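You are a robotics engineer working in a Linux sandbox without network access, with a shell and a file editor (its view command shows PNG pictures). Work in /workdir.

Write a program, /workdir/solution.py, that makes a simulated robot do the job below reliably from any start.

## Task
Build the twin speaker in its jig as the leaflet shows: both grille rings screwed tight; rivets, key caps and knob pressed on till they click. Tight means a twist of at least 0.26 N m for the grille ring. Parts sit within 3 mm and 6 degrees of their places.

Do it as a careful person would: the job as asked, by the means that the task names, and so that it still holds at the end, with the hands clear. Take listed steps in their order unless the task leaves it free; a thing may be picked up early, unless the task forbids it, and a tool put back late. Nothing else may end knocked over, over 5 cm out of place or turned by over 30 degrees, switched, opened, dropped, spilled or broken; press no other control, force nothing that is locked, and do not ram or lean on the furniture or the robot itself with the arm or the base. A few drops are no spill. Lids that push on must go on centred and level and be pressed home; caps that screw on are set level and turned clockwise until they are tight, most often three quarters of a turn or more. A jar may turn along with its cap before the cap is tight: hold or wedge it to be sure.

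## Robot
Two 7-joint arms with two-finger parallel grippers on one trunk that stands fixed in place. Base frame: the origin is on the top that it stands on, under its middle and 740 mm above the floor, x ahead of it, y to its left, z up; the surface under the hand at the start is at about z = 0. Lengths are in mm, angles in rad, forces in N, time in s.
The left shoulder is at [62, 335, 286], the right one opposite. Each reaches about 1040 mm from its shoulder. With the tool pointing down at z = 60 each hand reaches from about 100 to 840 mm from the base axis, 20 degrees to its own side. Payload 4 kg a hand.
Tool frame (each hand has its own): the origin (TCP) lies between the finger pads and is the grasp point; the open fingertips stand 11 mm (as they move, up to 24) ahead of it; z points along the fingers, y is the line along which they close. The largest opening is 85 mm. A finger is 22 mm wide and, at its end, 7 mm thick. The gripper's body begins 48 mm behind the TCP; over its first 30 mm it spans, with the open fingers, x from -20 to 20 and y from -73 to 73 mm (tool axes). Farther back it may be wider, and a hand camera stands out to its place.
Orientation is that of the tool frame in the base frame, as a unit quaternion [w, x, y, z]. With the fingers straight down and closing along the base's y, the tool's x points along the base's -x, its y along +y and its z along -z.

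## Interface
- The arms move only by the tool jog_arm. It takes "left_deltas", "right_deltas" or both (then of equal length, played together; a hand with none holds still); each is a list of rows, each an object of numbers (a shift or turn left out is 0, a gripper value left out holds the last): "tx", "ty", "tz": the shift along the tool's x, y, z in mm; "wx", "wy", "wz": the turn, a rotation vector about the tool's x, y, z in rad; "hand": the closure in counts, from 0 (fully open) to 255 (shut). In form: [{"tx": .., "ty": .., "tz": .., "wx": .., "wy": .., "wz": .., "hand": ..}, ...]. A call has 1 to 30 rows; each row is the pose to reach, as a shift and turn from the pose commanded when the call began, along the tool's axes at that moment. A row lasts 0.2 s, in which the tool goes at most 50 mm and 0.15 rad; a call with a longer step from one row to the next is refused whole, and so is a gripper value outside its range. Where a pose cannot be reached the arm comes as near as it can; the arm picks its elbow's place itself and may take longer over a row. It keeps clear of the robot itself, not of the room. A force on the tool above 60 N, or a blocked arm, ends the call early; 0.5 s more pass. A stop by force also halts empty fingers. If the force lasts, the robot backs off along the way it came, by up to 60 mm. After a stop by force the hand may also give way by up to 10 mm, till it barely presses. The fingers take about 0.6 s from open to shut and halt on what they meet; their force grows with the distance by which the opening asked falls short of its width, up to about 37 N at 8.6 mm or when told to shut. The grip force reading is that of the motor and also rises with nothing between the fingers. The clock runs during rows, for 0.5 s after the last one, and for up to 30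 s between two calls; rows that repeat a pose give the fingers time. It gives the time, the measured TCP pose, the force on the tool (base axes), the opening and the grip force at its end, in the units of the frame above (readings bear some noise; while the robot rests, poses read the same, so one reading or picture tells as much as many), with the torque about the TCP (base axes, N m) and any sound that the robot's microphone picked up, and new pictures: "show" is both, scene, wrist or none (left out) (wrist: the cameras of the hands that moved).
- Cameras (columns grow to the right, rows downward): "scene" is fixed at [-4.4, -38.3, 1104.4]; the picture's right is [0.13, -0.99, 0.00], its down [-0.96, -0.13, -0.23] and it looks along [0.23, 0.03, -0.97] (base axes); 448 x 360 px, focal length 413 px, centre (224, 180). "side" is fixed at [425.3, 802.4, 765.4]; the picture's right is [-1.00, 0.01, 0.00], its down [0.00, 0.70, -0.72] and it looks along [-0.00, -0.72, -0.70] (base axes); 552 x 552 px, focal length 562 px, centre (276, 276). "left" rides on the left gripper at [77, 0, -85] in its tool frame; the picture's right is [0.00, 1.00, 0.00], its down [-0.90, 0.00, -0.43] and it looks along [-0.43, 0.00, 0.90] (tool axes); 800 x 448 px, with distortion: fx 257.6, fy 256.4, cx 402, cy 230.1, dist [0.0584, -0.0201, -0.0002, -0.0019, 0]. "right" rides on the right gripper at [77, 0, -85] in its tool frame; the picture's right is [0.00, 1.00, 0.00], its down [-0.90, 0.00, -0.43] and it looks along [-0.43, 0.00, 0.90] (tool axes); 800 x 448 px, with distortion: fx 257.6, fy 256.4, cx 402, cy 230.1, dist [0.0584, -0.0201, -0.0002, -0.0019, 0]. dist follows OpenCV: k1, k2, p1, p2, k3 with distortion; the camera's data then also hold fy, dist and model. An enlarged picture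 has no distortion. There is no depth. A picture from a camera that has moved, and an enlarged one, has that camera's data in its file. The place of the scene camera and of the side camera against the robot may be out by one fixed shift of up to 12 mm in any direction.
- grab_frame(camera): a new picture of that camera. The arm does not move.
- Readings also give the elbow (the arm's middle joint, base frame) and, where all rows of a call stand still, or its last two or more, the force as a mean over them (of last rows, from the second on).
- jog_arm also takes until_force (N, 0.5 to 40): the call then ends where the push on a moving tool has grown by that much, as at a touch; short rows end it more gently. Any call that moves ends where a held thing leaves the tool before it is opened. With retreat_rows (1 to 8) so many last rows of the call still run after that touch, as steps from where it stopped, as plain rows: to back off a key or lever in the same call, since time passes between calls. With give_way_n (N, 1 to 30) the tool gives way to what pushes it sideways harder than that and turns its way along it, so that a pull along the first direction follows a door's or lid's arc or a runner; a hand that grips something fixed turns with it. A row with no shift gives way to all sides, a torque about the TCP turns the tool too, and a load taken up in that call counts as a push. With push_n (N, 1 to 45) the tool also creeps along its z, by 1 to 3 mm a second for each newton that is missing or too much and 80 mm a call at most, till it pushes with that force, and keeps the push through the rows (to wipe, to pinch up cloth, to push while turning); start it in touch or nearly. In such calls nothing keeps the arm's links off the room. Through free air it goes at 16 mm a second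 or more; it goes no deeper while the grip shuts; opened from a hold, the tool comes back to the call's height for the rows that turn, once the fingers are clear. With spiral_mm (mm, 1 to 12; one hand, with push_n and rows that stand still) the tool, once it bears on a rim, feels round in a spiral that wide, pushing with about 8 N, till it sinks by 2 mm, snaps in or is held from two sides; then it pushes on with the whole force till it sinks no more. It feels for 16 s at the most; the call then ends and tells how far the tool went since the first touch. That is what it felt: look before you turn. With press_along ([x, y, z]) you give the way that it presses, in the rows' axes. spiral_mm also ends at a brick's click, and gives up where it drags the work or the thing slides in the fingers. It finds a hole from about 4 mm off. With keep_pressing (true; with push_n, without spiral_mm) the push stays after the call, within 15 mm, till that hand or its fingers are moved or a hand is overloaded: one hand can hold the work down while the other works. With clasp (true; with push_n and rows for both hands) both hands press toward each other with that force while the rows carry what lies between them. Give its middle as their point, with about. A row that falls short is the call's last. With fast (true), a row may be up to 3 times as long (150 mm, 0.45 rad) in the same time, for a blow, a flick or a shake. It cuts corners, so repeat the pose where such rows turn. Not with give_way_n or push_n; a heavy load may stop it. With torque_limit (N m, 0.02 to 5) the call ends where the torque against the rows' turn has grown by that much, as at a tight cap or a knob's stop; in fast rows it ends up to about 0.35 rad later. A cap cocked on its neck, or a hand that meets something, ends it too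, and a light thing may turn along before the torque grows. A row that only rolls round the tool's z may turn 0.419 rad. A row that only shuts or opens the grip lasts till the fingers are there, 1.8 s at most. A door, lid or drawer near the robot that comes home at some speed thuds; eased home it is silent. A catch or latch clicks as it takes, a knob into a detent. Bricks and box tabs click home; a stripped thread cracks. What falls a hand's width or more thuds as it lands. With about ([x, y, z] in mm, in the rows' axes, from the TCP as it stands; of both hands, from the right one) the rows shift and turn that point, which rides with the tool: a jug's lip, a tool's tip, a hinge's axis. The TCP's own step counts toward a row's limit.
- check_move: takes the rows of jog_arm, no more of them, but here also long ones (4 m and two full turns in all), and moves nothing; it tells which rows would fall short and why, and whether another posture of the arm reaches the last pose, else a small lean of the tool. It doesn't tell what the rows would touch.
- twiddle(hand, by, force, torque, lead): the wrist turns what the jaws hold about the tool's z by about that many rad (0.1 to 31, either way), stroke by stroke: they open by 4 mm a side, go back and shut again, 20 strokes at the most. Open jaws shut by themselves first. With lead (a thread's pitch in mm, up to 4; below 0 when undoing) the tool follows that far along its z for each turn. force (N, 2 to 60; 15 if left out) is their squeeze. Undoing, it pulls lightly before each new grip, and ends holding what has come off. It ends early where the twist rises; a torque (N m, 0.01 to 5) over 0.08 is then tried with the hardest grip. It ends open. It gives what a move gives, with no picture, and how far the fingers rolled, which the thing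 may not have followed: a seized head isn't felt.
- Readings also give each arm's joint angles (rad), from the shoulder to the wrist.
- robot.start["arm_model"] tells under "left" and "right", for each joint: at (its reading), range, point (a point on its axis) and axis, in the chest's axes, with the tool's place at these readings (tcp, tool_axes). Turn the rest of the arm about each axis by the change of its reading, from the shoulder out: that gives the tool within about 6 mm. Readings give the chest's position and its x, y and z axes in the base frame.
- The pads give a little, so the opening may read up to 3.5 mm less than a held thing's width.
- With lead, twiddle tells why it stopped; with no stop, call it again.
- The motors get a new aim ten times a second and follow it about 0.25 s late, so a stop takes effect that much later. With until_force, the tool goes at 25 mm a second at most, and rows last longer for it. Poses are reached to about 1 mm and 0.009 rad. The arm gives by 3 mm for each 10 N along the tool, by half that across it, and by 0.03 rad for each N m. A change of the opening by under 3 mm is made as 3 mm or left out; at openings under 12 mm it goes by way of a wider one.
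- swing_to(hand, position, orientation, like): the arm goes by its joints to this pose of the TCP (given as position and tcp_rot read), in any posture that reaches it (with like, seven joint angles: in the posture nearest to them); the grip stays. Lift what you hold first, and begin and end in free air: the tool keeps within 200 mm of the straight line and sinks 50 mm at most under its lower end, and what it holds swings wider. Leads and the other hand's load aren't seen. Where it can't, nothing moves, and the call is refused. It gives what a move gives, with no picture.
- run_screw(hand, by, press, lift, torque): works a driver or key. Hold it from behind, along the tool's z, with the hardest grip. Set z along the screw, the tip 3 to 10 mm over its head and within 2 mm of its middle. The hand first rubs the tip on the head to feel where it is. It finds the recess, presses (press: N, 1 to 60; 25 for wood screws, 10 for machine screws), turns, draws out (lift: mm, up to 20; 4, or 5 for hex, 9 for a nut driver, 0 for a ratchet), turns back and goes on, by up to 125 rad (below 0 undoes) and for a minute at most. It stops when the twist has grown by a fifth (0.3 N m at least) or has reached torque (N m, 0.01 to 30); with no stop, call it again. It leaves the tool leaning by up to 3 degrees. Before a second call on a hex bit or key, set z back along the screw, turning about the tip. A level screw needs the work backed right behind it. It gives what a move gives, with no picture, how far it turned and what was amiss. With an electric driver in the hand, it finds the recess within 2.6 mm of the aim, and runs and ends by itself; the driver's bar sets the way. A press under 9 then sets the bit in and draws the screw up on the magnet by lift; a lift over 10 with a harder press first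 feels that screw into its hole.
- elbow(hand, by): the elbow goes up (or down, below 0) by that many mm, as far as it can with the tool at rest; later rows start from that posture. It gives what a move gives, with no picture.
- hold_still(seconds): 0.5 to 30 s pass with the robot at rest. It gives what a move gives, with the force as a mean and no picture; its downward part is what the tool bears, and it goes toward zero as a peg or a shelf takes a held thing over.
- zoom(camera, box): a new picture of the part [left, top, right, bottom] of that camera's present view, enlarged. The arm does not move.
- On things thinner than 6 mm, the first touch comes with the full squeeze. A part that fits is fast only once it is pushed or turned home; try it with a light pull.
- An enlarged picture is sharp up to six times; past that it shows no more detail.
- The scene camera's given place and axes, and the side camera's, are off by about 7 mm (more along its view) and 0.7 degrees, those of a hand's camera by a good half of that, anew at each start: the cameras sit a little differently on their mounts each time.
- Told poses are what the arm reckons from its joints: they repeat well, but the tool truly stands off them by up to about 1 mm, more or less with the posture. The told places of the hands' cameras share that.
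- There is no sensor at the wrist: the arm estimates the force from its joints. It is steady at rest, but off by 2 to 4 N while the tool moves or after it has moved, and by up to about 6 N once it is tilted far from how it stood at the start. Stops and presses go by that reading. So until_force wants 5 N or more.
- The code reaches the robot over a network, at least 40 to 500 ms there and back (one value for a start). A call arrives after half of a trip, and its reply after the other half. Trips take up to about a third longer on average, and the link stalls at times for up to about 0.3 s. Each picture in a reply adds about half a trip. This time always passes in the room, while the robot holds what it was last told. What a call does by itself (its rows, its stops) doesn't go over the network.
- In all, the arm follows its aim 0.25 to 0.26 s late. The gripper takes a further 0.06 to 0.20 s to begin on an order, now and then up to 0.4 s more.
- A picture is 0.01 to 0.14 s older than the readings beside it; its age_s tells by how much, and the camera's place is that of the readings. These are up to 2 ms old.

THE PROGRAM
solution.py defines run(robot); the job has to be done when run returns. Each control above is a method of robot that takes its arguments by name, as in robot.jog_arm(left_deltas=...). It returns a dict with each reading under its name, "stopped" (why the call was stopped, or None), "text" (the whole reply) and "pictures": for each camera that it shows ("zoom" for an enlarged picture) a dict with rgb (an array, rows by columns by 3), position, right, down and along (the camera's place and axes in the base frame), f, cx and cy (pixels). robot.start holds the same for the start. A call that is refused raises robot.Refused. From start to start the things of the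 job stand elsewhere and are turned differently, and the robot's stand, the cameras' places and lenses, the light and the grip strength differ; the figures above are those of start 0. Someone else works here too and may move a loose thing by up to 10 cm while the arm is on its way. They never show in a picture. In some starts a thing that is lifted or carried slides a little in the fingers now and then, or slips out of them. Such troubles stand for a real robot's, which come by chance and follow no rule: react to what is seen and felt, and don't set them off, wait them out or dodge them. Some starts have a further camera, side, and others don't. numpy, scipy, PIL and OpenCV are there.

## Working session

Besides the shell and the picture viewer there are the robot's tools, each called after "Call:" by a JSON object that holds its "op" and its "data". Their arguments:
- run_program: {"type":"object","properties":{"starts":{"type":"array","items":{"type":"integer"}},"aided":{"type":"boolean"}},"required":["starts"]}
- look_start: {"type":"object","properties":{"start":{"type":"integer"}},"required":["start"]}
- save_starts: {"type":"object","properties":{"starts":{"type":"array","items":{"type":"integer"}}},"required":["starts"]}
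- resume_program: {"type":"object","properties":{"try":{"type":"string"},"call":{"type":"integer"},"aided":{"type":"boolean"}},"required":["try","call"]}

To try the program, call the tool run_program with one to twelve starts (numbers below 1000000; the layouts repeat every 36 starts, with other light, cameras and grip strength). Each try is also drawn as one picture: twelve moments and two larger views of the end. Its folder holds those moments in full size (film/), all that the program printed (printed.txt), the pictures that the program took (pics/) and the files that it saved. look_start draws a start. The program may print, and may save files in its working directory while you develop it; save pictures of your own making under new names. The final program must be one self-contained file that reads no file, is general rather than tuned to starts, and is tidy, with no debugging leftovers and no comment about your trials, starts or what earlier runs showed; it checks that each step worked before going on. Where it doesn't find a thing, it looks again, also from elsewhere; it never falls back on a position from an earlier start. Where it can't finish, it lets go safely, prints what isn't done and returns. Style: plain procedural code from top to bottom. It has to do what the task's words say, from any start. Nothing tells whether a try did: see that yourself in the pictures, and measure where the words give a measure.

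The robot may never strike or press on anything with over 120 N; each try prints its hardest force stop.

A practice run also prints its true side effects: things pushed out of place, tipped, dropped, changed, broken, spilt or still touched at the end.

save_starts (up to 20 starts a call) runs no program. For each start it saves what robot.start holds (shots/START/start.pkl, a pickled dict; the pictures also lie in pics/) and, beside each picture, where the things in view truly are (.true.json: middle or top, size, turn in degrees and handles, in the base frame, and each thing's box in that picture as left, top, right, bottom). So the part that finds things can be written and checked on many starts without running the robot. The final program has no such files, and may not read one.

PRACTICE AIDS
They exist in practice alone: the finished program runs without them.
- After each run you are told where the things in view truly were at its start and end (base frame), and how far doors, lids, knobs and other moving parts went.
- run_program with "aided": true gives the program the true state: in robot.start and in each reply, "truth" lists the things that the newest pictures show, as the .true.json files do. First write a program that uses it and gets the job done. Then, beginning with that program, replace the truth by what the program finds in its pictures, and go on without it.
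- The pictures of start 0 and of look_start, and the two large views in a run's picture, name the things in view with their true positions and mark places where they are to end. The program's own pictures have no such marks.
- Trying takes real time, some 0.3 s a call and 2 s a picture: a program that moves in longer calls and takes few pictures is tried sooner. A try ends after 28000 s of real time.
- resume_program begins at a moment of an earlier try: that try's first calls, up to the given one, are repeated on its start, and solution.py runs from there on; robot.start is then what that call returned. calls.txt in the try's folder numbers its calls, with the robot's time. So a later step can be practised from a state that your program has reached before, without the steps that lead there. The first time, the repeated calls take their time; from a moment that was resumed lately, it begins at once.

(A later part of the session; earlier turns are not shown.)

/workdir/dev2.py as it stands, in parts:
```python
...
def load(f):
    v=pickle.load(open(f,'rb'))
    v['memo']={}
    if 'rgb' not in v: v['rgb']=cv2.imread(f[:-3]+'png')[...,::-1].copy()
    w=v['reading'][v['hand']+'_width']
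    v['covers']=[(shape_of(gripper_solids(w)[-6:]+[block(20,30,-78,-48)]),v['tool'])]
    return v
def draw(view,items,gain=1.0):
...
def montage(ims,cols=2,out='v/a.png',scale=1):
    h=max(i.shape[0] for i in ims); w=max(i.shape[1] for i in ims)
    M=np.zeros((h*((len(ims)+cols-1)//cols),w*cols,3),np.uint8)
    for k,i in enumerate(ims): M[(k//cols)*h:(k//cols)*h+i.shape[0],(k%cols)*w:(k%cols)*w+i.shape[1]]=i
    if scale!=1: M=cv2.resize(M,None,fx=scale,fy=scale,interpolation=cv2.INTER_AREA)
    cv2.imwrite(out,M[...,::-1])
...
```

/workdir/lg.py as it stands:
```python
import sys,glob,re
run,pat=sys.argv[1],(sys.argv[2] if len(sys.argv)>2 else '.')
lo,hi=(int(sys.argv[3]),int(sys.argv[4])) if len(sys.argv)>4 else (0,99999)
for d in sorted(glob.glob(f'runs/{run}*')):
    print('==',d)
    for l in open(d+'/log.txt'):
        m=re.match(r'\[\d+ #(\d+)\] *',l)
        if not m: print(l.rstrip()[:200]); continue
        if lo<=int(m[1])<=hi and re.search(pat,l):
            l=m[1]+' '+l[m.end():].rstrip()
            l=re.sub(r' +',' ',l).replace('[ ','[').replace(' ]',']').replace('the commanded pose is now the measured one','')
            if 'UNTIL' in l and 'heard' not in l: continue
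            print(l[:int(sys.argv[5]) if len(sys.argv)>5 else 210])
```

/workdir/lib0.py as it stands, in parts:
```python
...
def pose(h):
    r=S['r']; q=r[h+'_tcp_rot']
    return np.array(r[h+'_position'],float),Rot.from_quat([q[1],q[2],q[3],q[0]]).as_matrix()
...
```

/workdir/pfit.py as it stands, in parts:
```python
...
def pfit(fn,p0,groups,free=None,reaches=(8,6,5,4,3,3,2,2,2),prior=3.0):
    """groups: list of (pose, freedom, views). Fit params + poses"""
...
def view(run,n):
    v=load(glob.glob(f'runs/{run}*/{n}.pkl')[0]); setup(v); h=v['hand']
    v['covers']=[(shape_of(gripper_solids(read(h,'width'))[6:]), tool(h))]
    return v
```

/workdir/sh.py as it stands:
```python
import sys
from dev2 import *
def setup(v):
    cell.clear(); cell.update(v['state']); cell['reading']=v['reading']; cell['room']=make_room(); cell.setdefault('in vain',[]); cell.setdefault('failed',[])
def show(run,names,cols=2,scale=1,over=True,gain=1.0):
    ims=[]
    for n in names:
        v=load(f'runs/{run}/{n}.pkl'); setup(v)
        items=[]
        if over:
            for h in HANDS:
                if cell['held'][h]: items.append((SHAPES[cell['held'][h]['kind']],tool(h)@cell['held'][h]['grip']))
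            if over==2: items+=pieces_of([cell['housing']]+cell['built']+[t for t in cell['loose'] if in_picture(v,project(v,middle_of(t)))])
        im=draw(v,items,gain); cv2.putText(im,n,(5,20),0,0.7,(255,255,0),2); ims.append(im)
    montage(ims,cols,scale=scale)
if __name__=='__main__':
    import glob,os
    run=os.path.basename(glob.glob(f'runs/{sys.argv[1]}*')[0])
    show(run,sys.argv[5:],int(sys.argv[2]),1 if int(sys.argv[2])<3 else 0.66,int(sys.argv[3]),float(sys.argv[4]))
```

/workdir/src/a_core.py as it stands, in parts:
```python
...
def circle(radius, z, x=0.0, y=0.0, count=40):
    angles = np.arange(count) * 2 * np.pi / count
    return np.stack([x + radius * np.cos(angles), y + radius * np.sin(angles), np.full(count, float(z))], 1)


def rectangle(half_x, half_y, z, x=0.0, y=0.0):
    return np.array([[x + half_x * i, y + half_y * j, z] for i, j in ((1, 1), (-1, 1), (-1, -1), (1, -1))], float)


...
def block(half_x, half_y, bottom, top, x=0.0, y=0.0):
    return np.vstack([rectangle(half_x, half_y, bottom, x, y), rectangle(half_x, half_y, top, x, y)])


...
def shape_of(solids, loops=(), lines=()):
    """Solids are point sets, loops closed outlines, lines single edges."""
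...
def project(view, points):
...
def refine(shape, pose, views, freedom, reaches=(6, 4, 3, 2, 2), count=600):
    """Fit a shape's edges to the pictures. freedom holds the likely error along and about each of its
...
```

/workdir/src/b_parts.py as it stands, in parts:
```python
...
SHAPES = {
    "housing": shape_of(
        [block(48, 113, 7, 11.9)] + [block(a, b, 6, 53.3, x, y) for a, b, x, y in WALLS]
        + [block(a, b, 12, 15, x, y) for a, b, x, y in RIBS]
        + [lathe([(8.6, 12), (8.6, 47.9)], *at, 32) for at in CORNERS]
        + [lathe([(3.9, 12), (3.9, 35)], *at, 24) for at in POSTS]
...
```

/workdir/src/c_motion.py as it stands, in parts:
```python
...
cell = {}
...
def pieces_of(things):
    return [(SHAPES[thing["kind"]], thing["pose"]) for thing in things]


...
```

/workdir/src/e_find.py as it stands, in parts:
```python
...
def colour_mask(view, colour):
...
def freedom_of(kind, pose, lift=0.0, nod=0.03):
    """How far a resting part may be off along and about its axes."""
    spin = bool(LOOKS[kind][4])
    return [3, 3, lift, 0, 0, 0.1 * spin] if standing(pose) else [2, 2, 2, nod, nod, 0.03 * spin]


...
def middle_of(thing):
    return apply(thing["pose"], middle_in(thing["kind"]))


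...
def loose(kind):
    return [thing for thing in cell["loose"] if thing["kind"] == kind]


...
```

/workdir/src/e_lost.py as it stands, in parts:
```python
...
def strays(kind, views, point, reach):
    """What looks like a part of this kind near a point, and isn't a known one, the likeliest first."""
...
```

View /workdir/v/a.png

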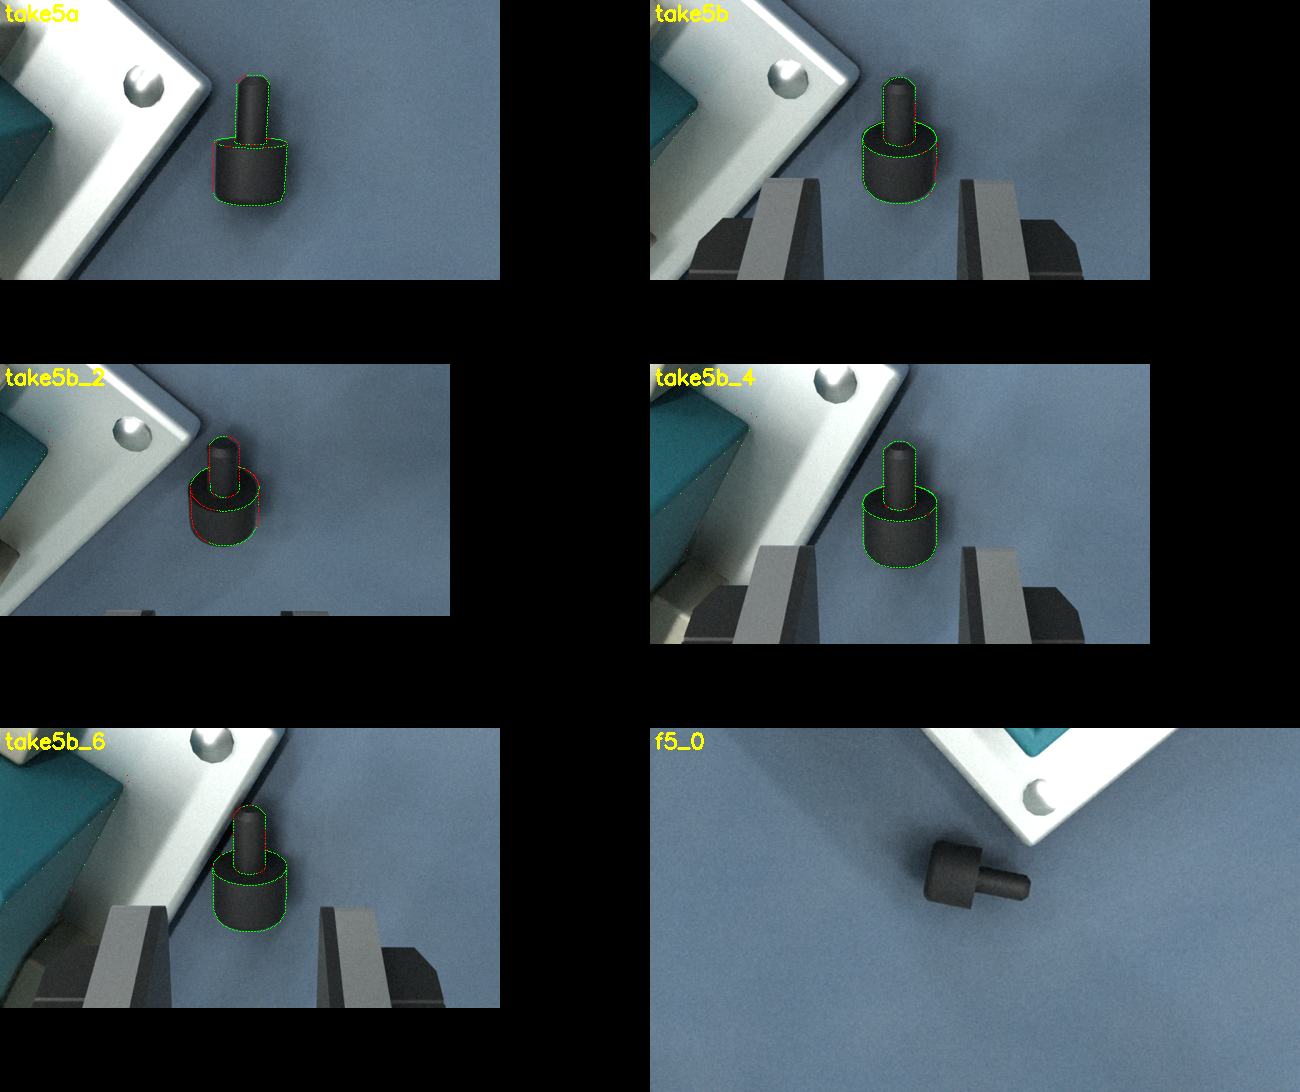

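```bash
cd /workdir; sed -n 100,135p runs/022_start53/calls.txt | cut -c1-220; python3 lg.py 022_start54 . 180 260 190 | tail -22; python3 lg.py 022_start58 . 0 9999 190 | tail -12
```

```text
100 245.8 s jog_arm
101 250.1 s swing_to
102 255.3 s swing_to
103 257.6 s jog_arm
104 258.1 s zoom
105 261.6 s jog_arm
106 262.0 s zoom
107 265.0 s jog_arm
108 267.0 s jog_arm
109 269.3 s jog_arm
110 270.6 s jog_arm
111 273.2 s swing_to
112 275.7 s jog_arm
113 276.1 s zoom
114 277.0 s zoom
115 278.5 s jog_arm
116 282.5 s jog_arm
117 283.8 s jog_arm
118 285.7 s jog_arm
119 286.1 s zoom
120 287.7 s jog_arm
121 289.0 s jog_arm
122 298.2 s swing_to
123 298.5 s zoom
124 303.3 s jog_arm
125 303.6 s zoom
126 306.6 s jog_arm
127 308.6 s jog_arm
128 310.9 s jog_arm
129 312.2 s jog_arm
130 321.0 s swing_to
131 322.7 s jog_arm
132 323.1 s zoom
133 324.0 s zoom
134 325.6 s jog_arm
135 329.9 s jog_arm
195 PLAN push rivet ('right', 18.0, array([0.89, 0.24, 0.38]), 26, ['spot'])
200 look1 push rivet 0.93 [-0.64 -0.07 -0.7] 0.01
202 look2 push rivet 0.87 [-0.02 -0.03 -0.02] [298.39 125.86 12.51]
204 right [284.4, 144.7, 31.6] F [-1.7, 0.2, 5.6] T [-0.15, 0.05, 0.05] w 13.7 29.6
209 held 1.0 [4.4 -2.78 2.91] [5.44 -88.89 -18.16]
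211 set down [457.21 56.54 12.91] [-0.73 0.51 3.78]
213 find again push rivet [450. 64.84 25.] 130
220 strays [([449.0, 65.0, 7.0], 1.59, 0.84), ([449.0, 65.0, 7.0], 1.6, 0.86), ([358.0, 64.0, 25.0], 2.0, 0.59), ([361.0, 64.0, 19.0], 1.58, 0.45)]
227 strays [([449.0, 64.0, 8.0], 1.6, 0.95), ([449.0, 73.0, 7.0], 1.45, 0.38), ([455.0, 59.0, 4.0], 1.03, 0.39), ([456.0, 63.0, 11.0], 2.2, 0.25)]
227 PLAN push rivet ('left', 3.5, array([1., 0., 0.]), 18, ['hand_over'])
231 look1 push rivet 0.9 [0.58 0.35 -1.05] 0.01
233 look2 push rivet 0.96 [-0.01 -0.08 0.6] [457.35 55.88 7.58]
235 left [457.9, 55.5, 29.8] F [-1.9, 1.0, 2.0] T [-0.1, -0.39, 0.29] w 5.5 29.1
239 held 1.0 [-0.18 -0.05 0.63] [0.08 17.76 2.05]
246 right [449.4, -26.4, 124.2] F [-5.8, -1.8, 3.7] T [-0.79, 0.23, -0.32] w 13.2 29.4
249 place push rivet right 10.5
256 held 0.89 [-0.35 0.05 2.14] [2.38 -10.7 -0.42]
257 locate housing 1.0 [-0.02 -0.06 0.27] -1.8 [309.78 -10.22 0.]
259 touch push rivet (0, 0) [-0.1 0.19 -0.96] [1.96 -1.79 -1.49]
259 right [345.8, 90.9, 82.5] F [-0.8, -0.1, 1.8] T [-0.02, -0.01, 0.1] w 13.2 29.7
260 push 12
260 right [346.2, 91.4, 82.2] F [-1.8, -1.0, 11.6] T [-0.15, 0.08, 0.12] w 13.2 30.3
468 place speaker driver left 8.9
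472 held 0.96 [0.06 0.18 0.16] [-1.43 0.26 -2.41]
473 locate front panel 0.91 [0.2 0.27 -0.48] 1.3 [260.15 90.5 48.01]
475 touch speaker driver (0, 0) [0.5 0.05 -0.1] [0.49 -1.3 2.33]
475 left [260.2, 156.0, 84.1] F [-2.9, 1.2, 1.3] T [-0.16, -0.46, 0.03] w 48.0 21.1
478 SEAT speaker driver 0.99 0.72 [0.17 -0.61 -0.27] [-5.11 -1.11 0.]
478 checkpoint 10
478 PLAN speaker driver ('left', 8.9, array([-0.15, -0.26, -0.96]), 60, ['spot'])
482 look1 speaker driver 1.0 [-1.22 -0.81 0.] 0.0
484 look2 speaker driver 0.99 [0.05 -0.24 -0.78] [212.14 -223.87 -0.78]
486 left [210.3, -215.3, 48.2] F [-1.3, 0.9, 1.8] T [-0.12, -0.38, 0.09] w 48.0 20.3
487 END ['speaker driver', 'grille ring', 'grille ring', 'red key cap', 'white key cap', 'yellow key cap', 'knob']
```

```bash
cd /workdir; python3 lg.py 022_start76 . 405 470 190; python3 lg.py 022_start65 . 293 350 190; python3 lg.py 022_start58 . 239 330 190
```

```text
== runs/022_start76
407 SEAT push rivet 0.97 0.48 [0.17 0.31 -0.3] [-0.57 0.14 -0.]
407 checkpoint 8
407 PLAN push rivet ('right', 5.1, array([0., -0., 1.]), 18, ['hand_over'])
411 look1 push rivet 0.48 [-0.9 -0.76 0.] 0.0
411 find again push rivet [231.05 50.3 25.] 130
418 strays [([236.0, 52.0, 10.0], 1.96, 0.8), ([230.0, 51.0, 14.0], 2.78, 0.64), ([275.0, 141.0, 65.0], 0.07, 0.47), ([294.0, 59.0, 54.0], 3.0, 0.74)]
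425 strays [([226.0, 48.0, 5.0], 1.18, 0.67), ([236.0, 53.0, 12.0], 2.05, 0.55), ([239.0, 57.0, 15.0], 2.04, 0.31), ([233.0, 46.0, 13.0], 2.1, 0.38), ([245.0, 57.0, 11.0], 1.64, 0.33)]
425 PLAN push rivet ('right', 14.9, array([0.89, -0.24, -0.38]), 26, ['spot'])
429 look1 push rivet 0.56 [0.06 -0.19 -0.37] 0.0
431 look2 push rivet 0.48 [-0.16 0.01 0.64] [216.7 43.18 1.28]
433 right [224.9, 51.2, 30.3] F [0.6, 1.0, -0.3] T [-0.07, -0.45, 0.1] w 13.9 30.3
438 held 0.47 [-1.79 0.05 0.57] [-0.5 195.81 2.01]
440 set down [440.45 110.15 2.27] [0.02 0.29 2.62]
442 find again push rivet [450. 114.83 25.] 130
449 strays [([459.0, 122.0, 7.0], 1.61, 0.69), ([360.0, 114.0, 21.0], 1.59, 0.44), ([359.0, 70.0, 26.0], 2.09, 0.54), ([359.0, 87.0, 25.0], 2.08, 0.57)]
456 strays [([459.0, 121.0, 7.0], 1.6, 0.94), ([452.0, 124.0, 7.0], 1.66, 0.38), ([461.0, 117.0, 9.0], 1.43, 0.33), ([462.0, 125.0, 9.0], 2.02, 0.26)]
456 PLAN push rivet ('left', 3.8, array([1., 0., 0.]), 18, ['hand_over'])
460 look1 push rivet 0.91 [-0.69 0.31 -0.41] 0.01
462 look2 push rivet 0.97 [0.01 -0.11 -0.5] [469.05 126.21 6.84]
464 left [468.9, 126.7, 29.3] F [0.5, -2.6, -1.7] T [0.25, 0.05, -0.08] w 6.0 28.4
468 held 1.0 [0.02 -0. -0.34] [-0.02 7.06 -1.36]
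== runs/022_start65
297 look1 push rivet 0.5 [-0.62 -0.99 0.] 0.0
297 find again push rivet [390.41 -104.79 25.] 130
304 strays [([392.0, -106.0, 8.0], 3.0, 0.7), ([385.0, -104.0, 10.0], 1.94, 0.78), ([284.0, -74.0, 24.0], 1.05, 0.0), ([275.0, -110.0, 64.0], 2.66, 0.5), ([293.0, -81.0, 41.0], 0.52, 0.0)]
311 strays [([385.0, -104.0, 10.0], 1.88, 0.89), ([385.0, -104.0, 10.0], 1.87, 0.91), ([377.0, -100.0, 6.0], 1.39, 0.36), ([388.0, -110.0, 7.0], 0.94, 0.42)]
311 PLAN push rivet ('right', 11.3, array([0.92, -0. , 0.38]), 26, ['spot'])
314 look1 push rivet 0.97 [0.07 -0.14 -1.51] 0.01
316 look2 push rivet 0.96 [-0.03 0. 0.72] [374.09 -101.15 12.79]
318 right [397.3, -104.5, 29.6] F [-0.6, -0.3, 0.4] T [-0.02, -0.21, 0.2] w 13.7 42.1
323 held 0.96 [1.18 0.08 0.02] [0.61 -0.45 6.71]
325 set down [439.43 68.18 13.02] [0.04 0.28 1.69]
327 find again push rivet [450. 65.23 25.] 130
334 strays [([448.0, 70.0, 7.0], 1.6, 0.86), ([448.0, 69.0, 7.0], 1.58, 0.86), ([360.0, 63.0, 29.0], 2.0, 0.41)]
341 strays [([448.0, 69.0, 7.0], 1.6, 0.91), ([457.0, 66.0, 6.0], 1.1, 0.51), ([453.0, 73.0, 7.0], 1.28, 0.35), ([439.0, 72.0, 7.0], 1.52, 0.19)]
341 PLAN push rivet ('right', 4.9, array([1., 0., 0.]), 18, ['hand_over'])
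344 look1 push rivet 0.95 [0.76 -0.2 -1.17] 0.01
346 look2 push rivet 0.98 [0.03 -0.06 -0.32] [437.65 72.46 6.22]
348 right [438.0, 71.4, 26.5] F [1.2, -0.3, 1.1] T [-0.03, 0.08, 0.02] w 5.6 39.8
== runs/022_start58
239 strays [([323.0, -76.0, 12.0], 3.13, 0.82), ([317.0, -76.0, 5.0], 1.45, 0.34), ([324.0, -71.0, 6.0], 1.16, 0.39)]
239 PLAN push rivet ('right', 3.5, array([-0., -0., 1.]), 18, ['hand_over'])
242 look1 push rivet 0.99 [0.04 -0.53 -0.04] 0.01
244 look2 push rivet 0.96 [-0.02 -0.11 -0.61] [323.55 -76.26 22.63]
246 right [323.6, -76.6, 36.9] F [-1.3, 0.5, 2.1] T [-0.1, -0.11, -0.02] w 6.0 19.1
252 held 1.0 [-0.51 0.19 0.03] [-3.26 2.47 0.32]
259 left [400.3, 106.8, 124.8] F [-8.5, -0.2, -1.8] T [-0.18, -0.02, 1.14] w 13.7 20.6
263 place push rivet left 8.8
270 held 0.97 [-0.79 0.03 1.85] [-2.05 11.78 0.2]
271 locate housing 1.0 [0.08 0.03 0.34] -0.6 [259.59 90.13 -0.23]
273 touch push rivet (0, 0) [-0.3 -0.24 -1.28] [2.94 -5.16 0.01]
273 left [295.8, 191.2, 82.7] F [-0.7, 2.0, 1.3] T [-0.36, -0.13, 0.07] w 13.7 21.0
274 push 12
274 left [296.3, 190.9, 82.4] F [-2.2, 2.3, 11.5] T [-0.31, -0.16, 0.07] w 13.7 20.6
275 >> jog_arm ['heard: snap'] {'heard': 'snap'}
275 push 18
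275 left [296.2, 190.9, 81.3] F [-2.7, 4.6, 17.3] T [-0.47, -0.04, 0.11] w 13.7 21.3
278 SEAT push rivet 0.94 0.52 [0.41 0.24 -0.13] [-0.46 0.85 -0.]
278 checkpoint 6
278 PLAN push rivet ('right', 3.0, array([0., -0., 1.]), 18, ['hand_over'])
284 look1 push rivet 0.93 [-0.16 -0.76 0.] 0.0
286 look2 push rivet 0.93 [0.09 0.01 0.82] [361.11 106.73 23.82]
288 right [361.4, 106.8, 37.2] F [-2.6, -2.0, 1.2] T [0.13, -0.23, -0.11] w 6.0 20.0
295 held 1.0 [-0.45 -0.19 0.44] [4.13 -3.53 -0.09]
302 left [399.8, 107.0, 125.0] F [-9.0, -0.5, -2.1] T [-0.26, 0.11, 1.1] w 13.7 20.6
306 place push rivet left inf
312 held 0.92 [-1.09 -0.13 1.42] [-3.67 6.83 -0.56]
314 set down [400.05 165.11 0.01] [-0.23 0.05 0.45]
316 find again push rivet [400. 165.13 25.] 130
323 strays [([400.0, 165.0, 12.0], 0.06, 0.93), ([302.0, 192.0, 57.0], 0.39, 0.48), ([289.0, 197.0, 46.0], 0.54, 0.44), ([315.0, 89.0, 27.0], 1.69, 0.4)]
330 strays [([400.0, 165.0, 12.0], 0.01, 0.95), ([404.0, 168.0, 11.0], 0.83, 0.46), ([400.0, 158.0, 8.0], 0.98, 0.34), ([406.0, 165.0, 12.0], 1.03, 0.36), ([394.0, 168.0, 9.0], 0.99, 0.3)]
330 PLAN push rivet ('right', 13.2, array([-0., -0., -1.]), 26, [])
```

```bash
cd /workdir; grep -a 'survey' runs/022_start58/log.txt | cut -c1-900; python3 sh.py 022_start58 2 2 1.3 take5a take5b f5_0 f5_1
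```

```text
[111 #42] survey [('front panel', [442.0, 474.0, 6.0], 0.9), ('rack', [400.0, 5.0, 8.0], 0.97), ('amplifier board', [439.0, 162.0, 14.0], 0.9), ('grille ring', [323.0, -274.0, 10.0], 0.99), ('grille ring', [93.0, -61.0, 10.0], 0.98), ('battery pack', [149.0, 225.0, 10.0], 0.69), ('speaker driver', [214.0, -223.0, 17.0], 0.92), ('speaker driver', [109.0, 115.0, 17.0], 0.86), ('felt pad', [337.0, 308.0, 8.0], 0.95), ('felt pad', [199.0, 380.0, 8.0], 0.74), ('red key cap', [164.0, -61.0, 6.0], 1.0), ('yellow key cap', [353.0, 6.0, 6.0], 0.89), ('knob', [407.0, -290.0, 9.0], 0.89), ('white key cap', [442.0, 31.0, 6.0], 0.79), ('push rivet', [361.0, 107.0, 12.0], 0.77), ('push rivet', [324.0, -76.0, 12.0], 0.77), ('push rivet', [360.0, -197.0, 12.0], 0.76), ('push rivet', [444.0, 332.0, 12.0], 0.6)]
[557 #225] survey [('rack', [400.0, 5.0, 8.0], 0.98), ('grille ring', [323.0, -274.0, 10.0], 1.0), ('grille ring', [92.0, -61.0, 10.0], 0.97), ('speaker driver', [109.0, 115.0, 17.0], 0.89), ('speaker driver', [213.0, -223.0, 17.0], 0.86), ('red key cap', [164.0, -61.0, 6.0], 0.98), ('yellow key cap', [353.0, 5.0, 6.0], 0.85), ('knob', [406.0, -291.0, 9.0], 0.88), ('white key cap', [441.0, 30.0, 6.0], 0.73), ('push rivet', [359.0, -197.0, 12.0], 0.73), ('push rivet', [361.0, 107.0, 12.0], 0.73), ('push rivet', [443.0, 333.0, 12.0], 0.55), ('push rivet', [324.0, -75.0, 12.0], 0.76)]
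```

View /workdir/v/a.png

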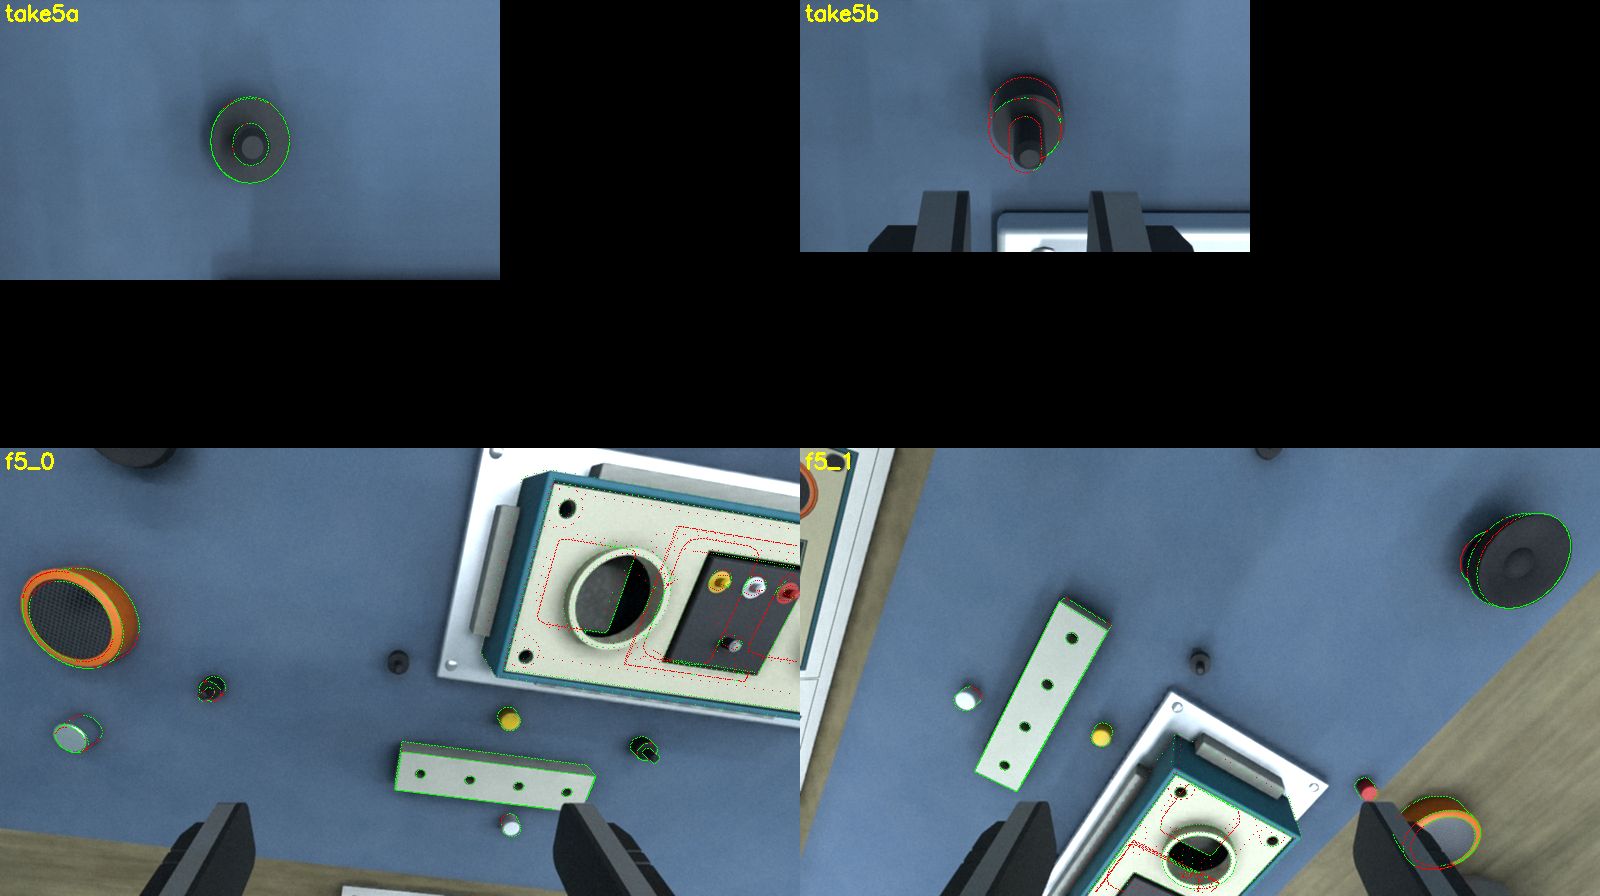

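```bash
cd /workdir; cat t20.py; cat > t24.py <<'E'
from sh import *
R='runs/022_start58/'
a,b=load(R+'take5a.pkl'),load(R+'take5b.pkl')
setup(b)
thing=min(loose('push rivet'),key=lambda t:np.linalg.norm(middle_of(t)[:2]-[324,-76]))
shape=SHAPES['push rivet']; pose=thing['pose']
print(pose)
for vs in ([a,b],[b]):
    p,f=refine(shape,pose,vs,freedom_of('push rivet',pose,1.0),(8,6,4,3,2,2)); print(f,p[:3,3]-pose[:3,3], refine(shape,p,[b],[.1]*3+[0]*3,(2,))[1])
print(a['f'],b['f'],a['rgb'].shape,b['rgb'].shape, a['tool'][:3,3], b['tool'][:3,3])
vs=[load(R+f'f5_{k}.pkl') for k in range(3)]
setup(vs[-1])
t=time.time(); strays('push rivet',vs,np.array([324,-76,25.]),130); print(time.time()-t)
for v in vs:
    m=colour_mask(v,'dark'); px=project(v,np.array([324,-76,12.])); print(px, m[int(px[1])-8:int(px[1])+8,int(px[0])-8:int(px[0])+8].mean(), v['rgb'][int(px[1]),int(px[0])], cell['gain'][v['hand']])
E
python3 t24.py
```

```text
from sh import *
ims=[]
for s,pt in ((36,(324,20,25)),(40,(323,300,25))):
    vs=[load(f) for f in sorted(glob.glob(f'runs/020_start{s}/r4_?.pkl'))]
    setup(vs[-1]); cell['loose']=[t for t in cell['loose'] if t['kind'] not in('front panel','push rivet')]
    pt=np.array(pt,float)
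    vs=[v for v in vs if in_picture(v,project(v,pt),40)]
    vs=sorted(vs,key=lambda v:np.linalg.norm(v['pose'][:2,3]-pt[:2]))[:3]
    t=time.time(); r=strays('front panel',vs,pt,130); print(len(vs),time.time()-t, r[0]['pose'][:3,3])
    t=time.time(); r=strays('front panel',vs,middle_of(r[0]),24); print(time.time()-t, r[0]['pose'][:3,3])
    ims+=[draw(v,pieces_of(r[:1]),1.2) for v in vs[:2]]
montage(ims,2,scale=.9)
[[ -1.     0.     0.   324.03]
 [  0.     1.     0.   -75.8 ]
 [ -0.     0.    -1.    23.  ]
 [  0.     0.     0.     1.  ]]
0.61489898989899 [-0.    0.02 -0.23] 0.20270270270270271
0.9193548387096774 [-0.72 -0.83  0.12] 0.9193548387096774
972.4375 865.96875 (280, 500, 3) (252, 450, 3) [324.2 -10.3 110.3] [323.7 -76.5  72.1]
strays [([268.0, 32.0, 47.0], 0.0, 0.0), ([278.0, 26.0, 56.0], 1.07, 0.72), ([266.0, 41.0, 41.0], 0.52, 0.0)]
9.779115438461304
[398.4  217.25] 0.9609375 [28 32 38] [1.   0.98 1.  ]
[398.8  217.17] 0.87890625 [17 23 26] [1.   0.98 1.  ]
[398.79 217.57] 1.0 [18 23 26] [1.   0.98 1.  ]
```

```bash
cd /workdir; cat t21.py; cat pfit.py | head -40; cat > t25.py <<'E'
from sh import *
ims=[]
for R,n in (('runs/022_start53/','f5_1'),('runs/022_start53/','f5_2'),('runs/022_start58/','f5_0_2'),('runs/022_start76/','f8_0'),('runs/022_start76/','f8_1'),('runs/022_start65/','f8_2')):
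    try: v=load(R+n+'.pkl')
    except Exception as e: print(e); continue
    setup(v); v['covers']+=pieces_of([cell['housing']])
    ims.append(draw(v,pieces_of([t for t in cell['fixed'] if t['kind']=='jig']),1.0))
montage(ims,2)
E
python3 t25.py
```

```text
from sh import *
def fake(hand,pose,w):
    q=Rotation.from_matrix(pose[:3,:3]).as_quat(); cell['reading'].update({hand+'_position':pose[:3,3],hand+'_tcp_rot':[q[3],*q[:3]],hand+'_width':w})
for s in sys.argv[1:]:
    n,st=pickle.load(open(glob.glob(f'runs/{s}/cp_0.pkl')[0],'rb')); setup({'state':st,'reading':{}})
    if s.startswith('020'):
        for t in cell['loose']:
            if t['kind']=='push rivet': t['pose']=t['pose']@shift(0,0,23)@DOWN
    out=[]; t0=time.time()
    for step in STEPS:
        for k in range(3):
            for h in HANDS: fake(h,rest_pose(h),85)
            t1=time.time(); plan=plan_for(step[0],place_of(step)); dt=time.time()-t1
            if plan is None: out.append('NONE'); break
            h=plan['hand']; th=plan['thing']; lose_track(th)
            fake(h,raised(th['pose']@plan['grip'],35),plan['width']); cell['held'][h]={'kind':step[0],'grip':inverse(plan['grip'])}
            txt=f"{step[0].split()[-1][:3]}:{h[0]}{plan['cost']:.0f}"
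            if 'spot' in plan: cell['loose'].append({'kind':step[0],'pose':plan['spot']}); cell['held'][h]=None; out.append(txt+'M'); continue
            if 'hand_over' not in plan:
                c,p=placing_pose(h,step[0],place_of(step),plan['grip'],plan['width'])
                t1=time.time(); r=route_to(h,raised(p,25)); dt2=time.time()-t1
                txt+=f"({r[0][0][2,3]:.0f}-{r[-1][-1][2,3]:.0f},{len(r)})" if r else '(NOROUTE)'
                dt+=dt2
            cell['held'][h]=None; out.append(txt+(f' [{dt:.0f}s]' if dt>2 else '')); break
        cell['built'].append({'kind':step[0],'pose':place_of(step)})
    print(s,round(time.time()-t0),' '.join(out))
from sh import *
def pfit(fn,p0,groups,free=None,reaches=(8,6,5,4,3,3,2,2,2),prior=3.0):
    """groups: list of (pose, freedom, views). Fit params + poses"""
    names=list(p0); x=np.array([p0[k] for k in names],float); x0=x.copy(); poses=[g[0] for g in groups]
    for reach in reaches:
        shape=fn(**dict(zip(names,x))); alts=[fn(**dict(zip(names,x+1e-3*np.eye(len(x))[k])))['points'] for k in range(len(x))]
        R=[];G=[];W=[]
        for gi,(g,pose) in enumerate(zip(groups,poses)):
            for v in g[2]:
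                P,N,(E,S)=edge_points(shape,pose,v,2500); uv=project(v,apply(pose,P)); gap,cl=nearest_edges(v,uv,N,reach)
                J=np.zeros((len(P),len(x)+6*len(groups)))
                for k,A in enumerate(alts): J[:,k]=((project(v,apply(pose,A[E[:,0]]*(1-S)+A[E[:,1]]*S))-uv)*N).sum(1)*1e3*prior
                for k in range(6): J[:,len(x)+6*gi+k]=((project(v,apply(nudged(pose,1e-3*np.eye(6)[k]),P))-uv)*N).sum(1)*1e3*g[1][k]
                R.append(J);G.append(gap);W.append(cl)
        R=np.vstack(R);G=np.concatenate(G);C=np.concatenate(W); st=np.zeros(R.shape[1])
        for _ in range(4):
            w=0.1*C/(1+((G-R@st)/(0.4*reach))**2)**2
            b=R.T@(G*w); b[:len(x)]-=(x-x0)/prior
            st=np.linalg.solve(R.T@(R*w[:,None])+np.eye(len(st)),b)
        x+=st[:len(x)]*prior
        poses=[nudged(p,st[len(x)+6*i:len(x)+6*i+6]*np.array(groups[i][1])) for i,p in enumerate(poses)]
    print('found',np.mean((np.abs(G-R@st)<2)&(C>.15)),{k:round(v,2) for k,v in zip(names,x.tolist())})
    for g,p in zip(groups,poses): print('  ',p[:3,3],(inverse(g[0])@p)[:3,3],1e3*rotvec(inverse(g[0])@p))
    return fn(**dict(zip(names,x))),poses
def view(run,n):
    v=load(glob.glob(f'runs/{run}*/{n}.pkl')[0]); setup(v); h=v['hand']
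    v['covers']=[(shape_of(gripper_solids(read(h,'width'))[6:]), tool(h))]
    return v
```

View /workdir/v/a.png

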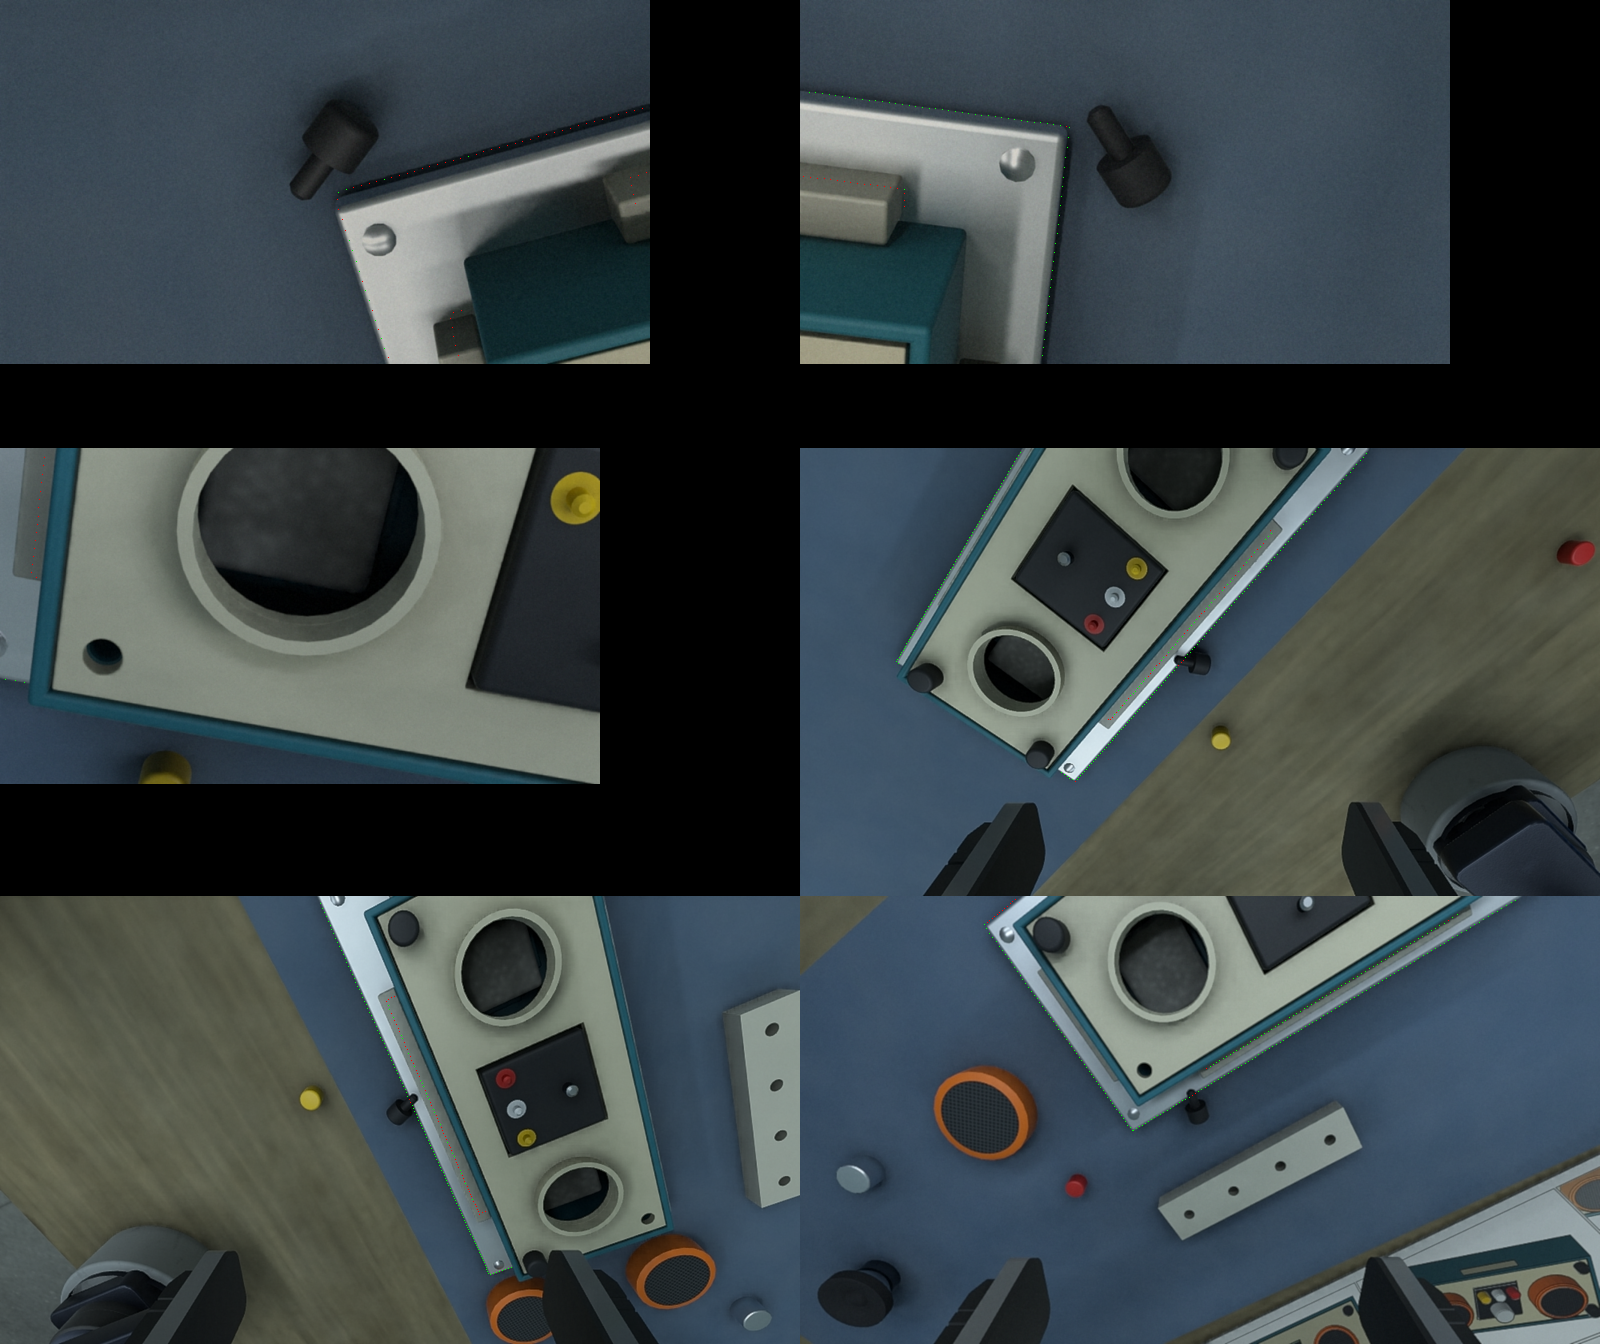

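```bash
cd /workdir; cat > t25.py <<'E'
from pfit import *
def jig(hx,hy,t,wx,wl,wh,wy,sl,sx,sy,sr):
    return shape_of([block(hx,hy,0,t)]+[block((wx-50.3)/2,wl,t,wh,s*(wx+50.3)/2) for s in(1,-1)]+[block(sl,(wy-115.3)/2,t,wh,0,s*(wy+115.3)/2) for s in (1,-1)],
      [rectangle(hx,hy,t)]+[rectangle((wx-50.3)/2,wl,wh,s*(wx+50.3)/2) for s in(1,-1)]+[rectangle(sl,(wy-115.3)/2,wh,0,s*(wy+115.3)/2) for s in (1,-1)]+[circle(sr,t+.3,i*sx,j*sy,16) for i in(1,-1) for j in (1,-1)])
G=[]
for R,ns in (('022_start53',('f5_1','f5_2','f5_0','f5_1_3','f5_2_3')),('022_start58',('f5_0','f5_1','f5_2')),('022_start76',('f8_0','f8_1','f8_0_2','f8_1_2','f8_2_2')),('022_start65',('f8_0','f8_1','f8_2','f8_1_2'))):
    vs=[view(R,n) for n in ns]
    for v in vs: v['covers']+=[(shape_of([block(49.7,114.7,6,53.3)]),cell['housing']['pose'])]
    G.append((cell['housing']['pose'],[.5,.5,.01,0,0,.002],vs))
p=dict(hx=70,hy=140,t=7,wx=60,wl=80,wh=19,wy=125,sl=35,sx=62,sy=132,sr=3.3)
sh,poses=pfit(jig,p,G)
ims=[draw(v,[(sh,p)],1.2) for g,p in zip(G,poses) for v in g[2]]
montage([ims[k] for k in (0,1,5,8,11,16)],2)
E
python3 t25.py
```

```text
found 0.8214391471720462 {'hx': 68.85, 'hy': 138.67, 't': 8.37, 'wx': 60.82, 'wl': 80.09, 'wh': 23.45, 'wy': 125.43, 'sl': 34.79, 'sx': 59.78, 'sy': 131.6, 'sr': 4.19}
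   [310.12  91.52  -0.43] [0.39 0.43 0.01] [0.   0.   3.41]
   [260.1   89.57  -0.57] [ 0.59 -0.54  0.  ] [ 0.    0.   -2.64]
   [310.35  39.68   0.51] [-0.33 -0.15 -0.02] [ 0.    0.   -1.76]
   [309.07  -9.26  -0.34] [0.25 0.51 0.01] [0.   0.   5.52]
```

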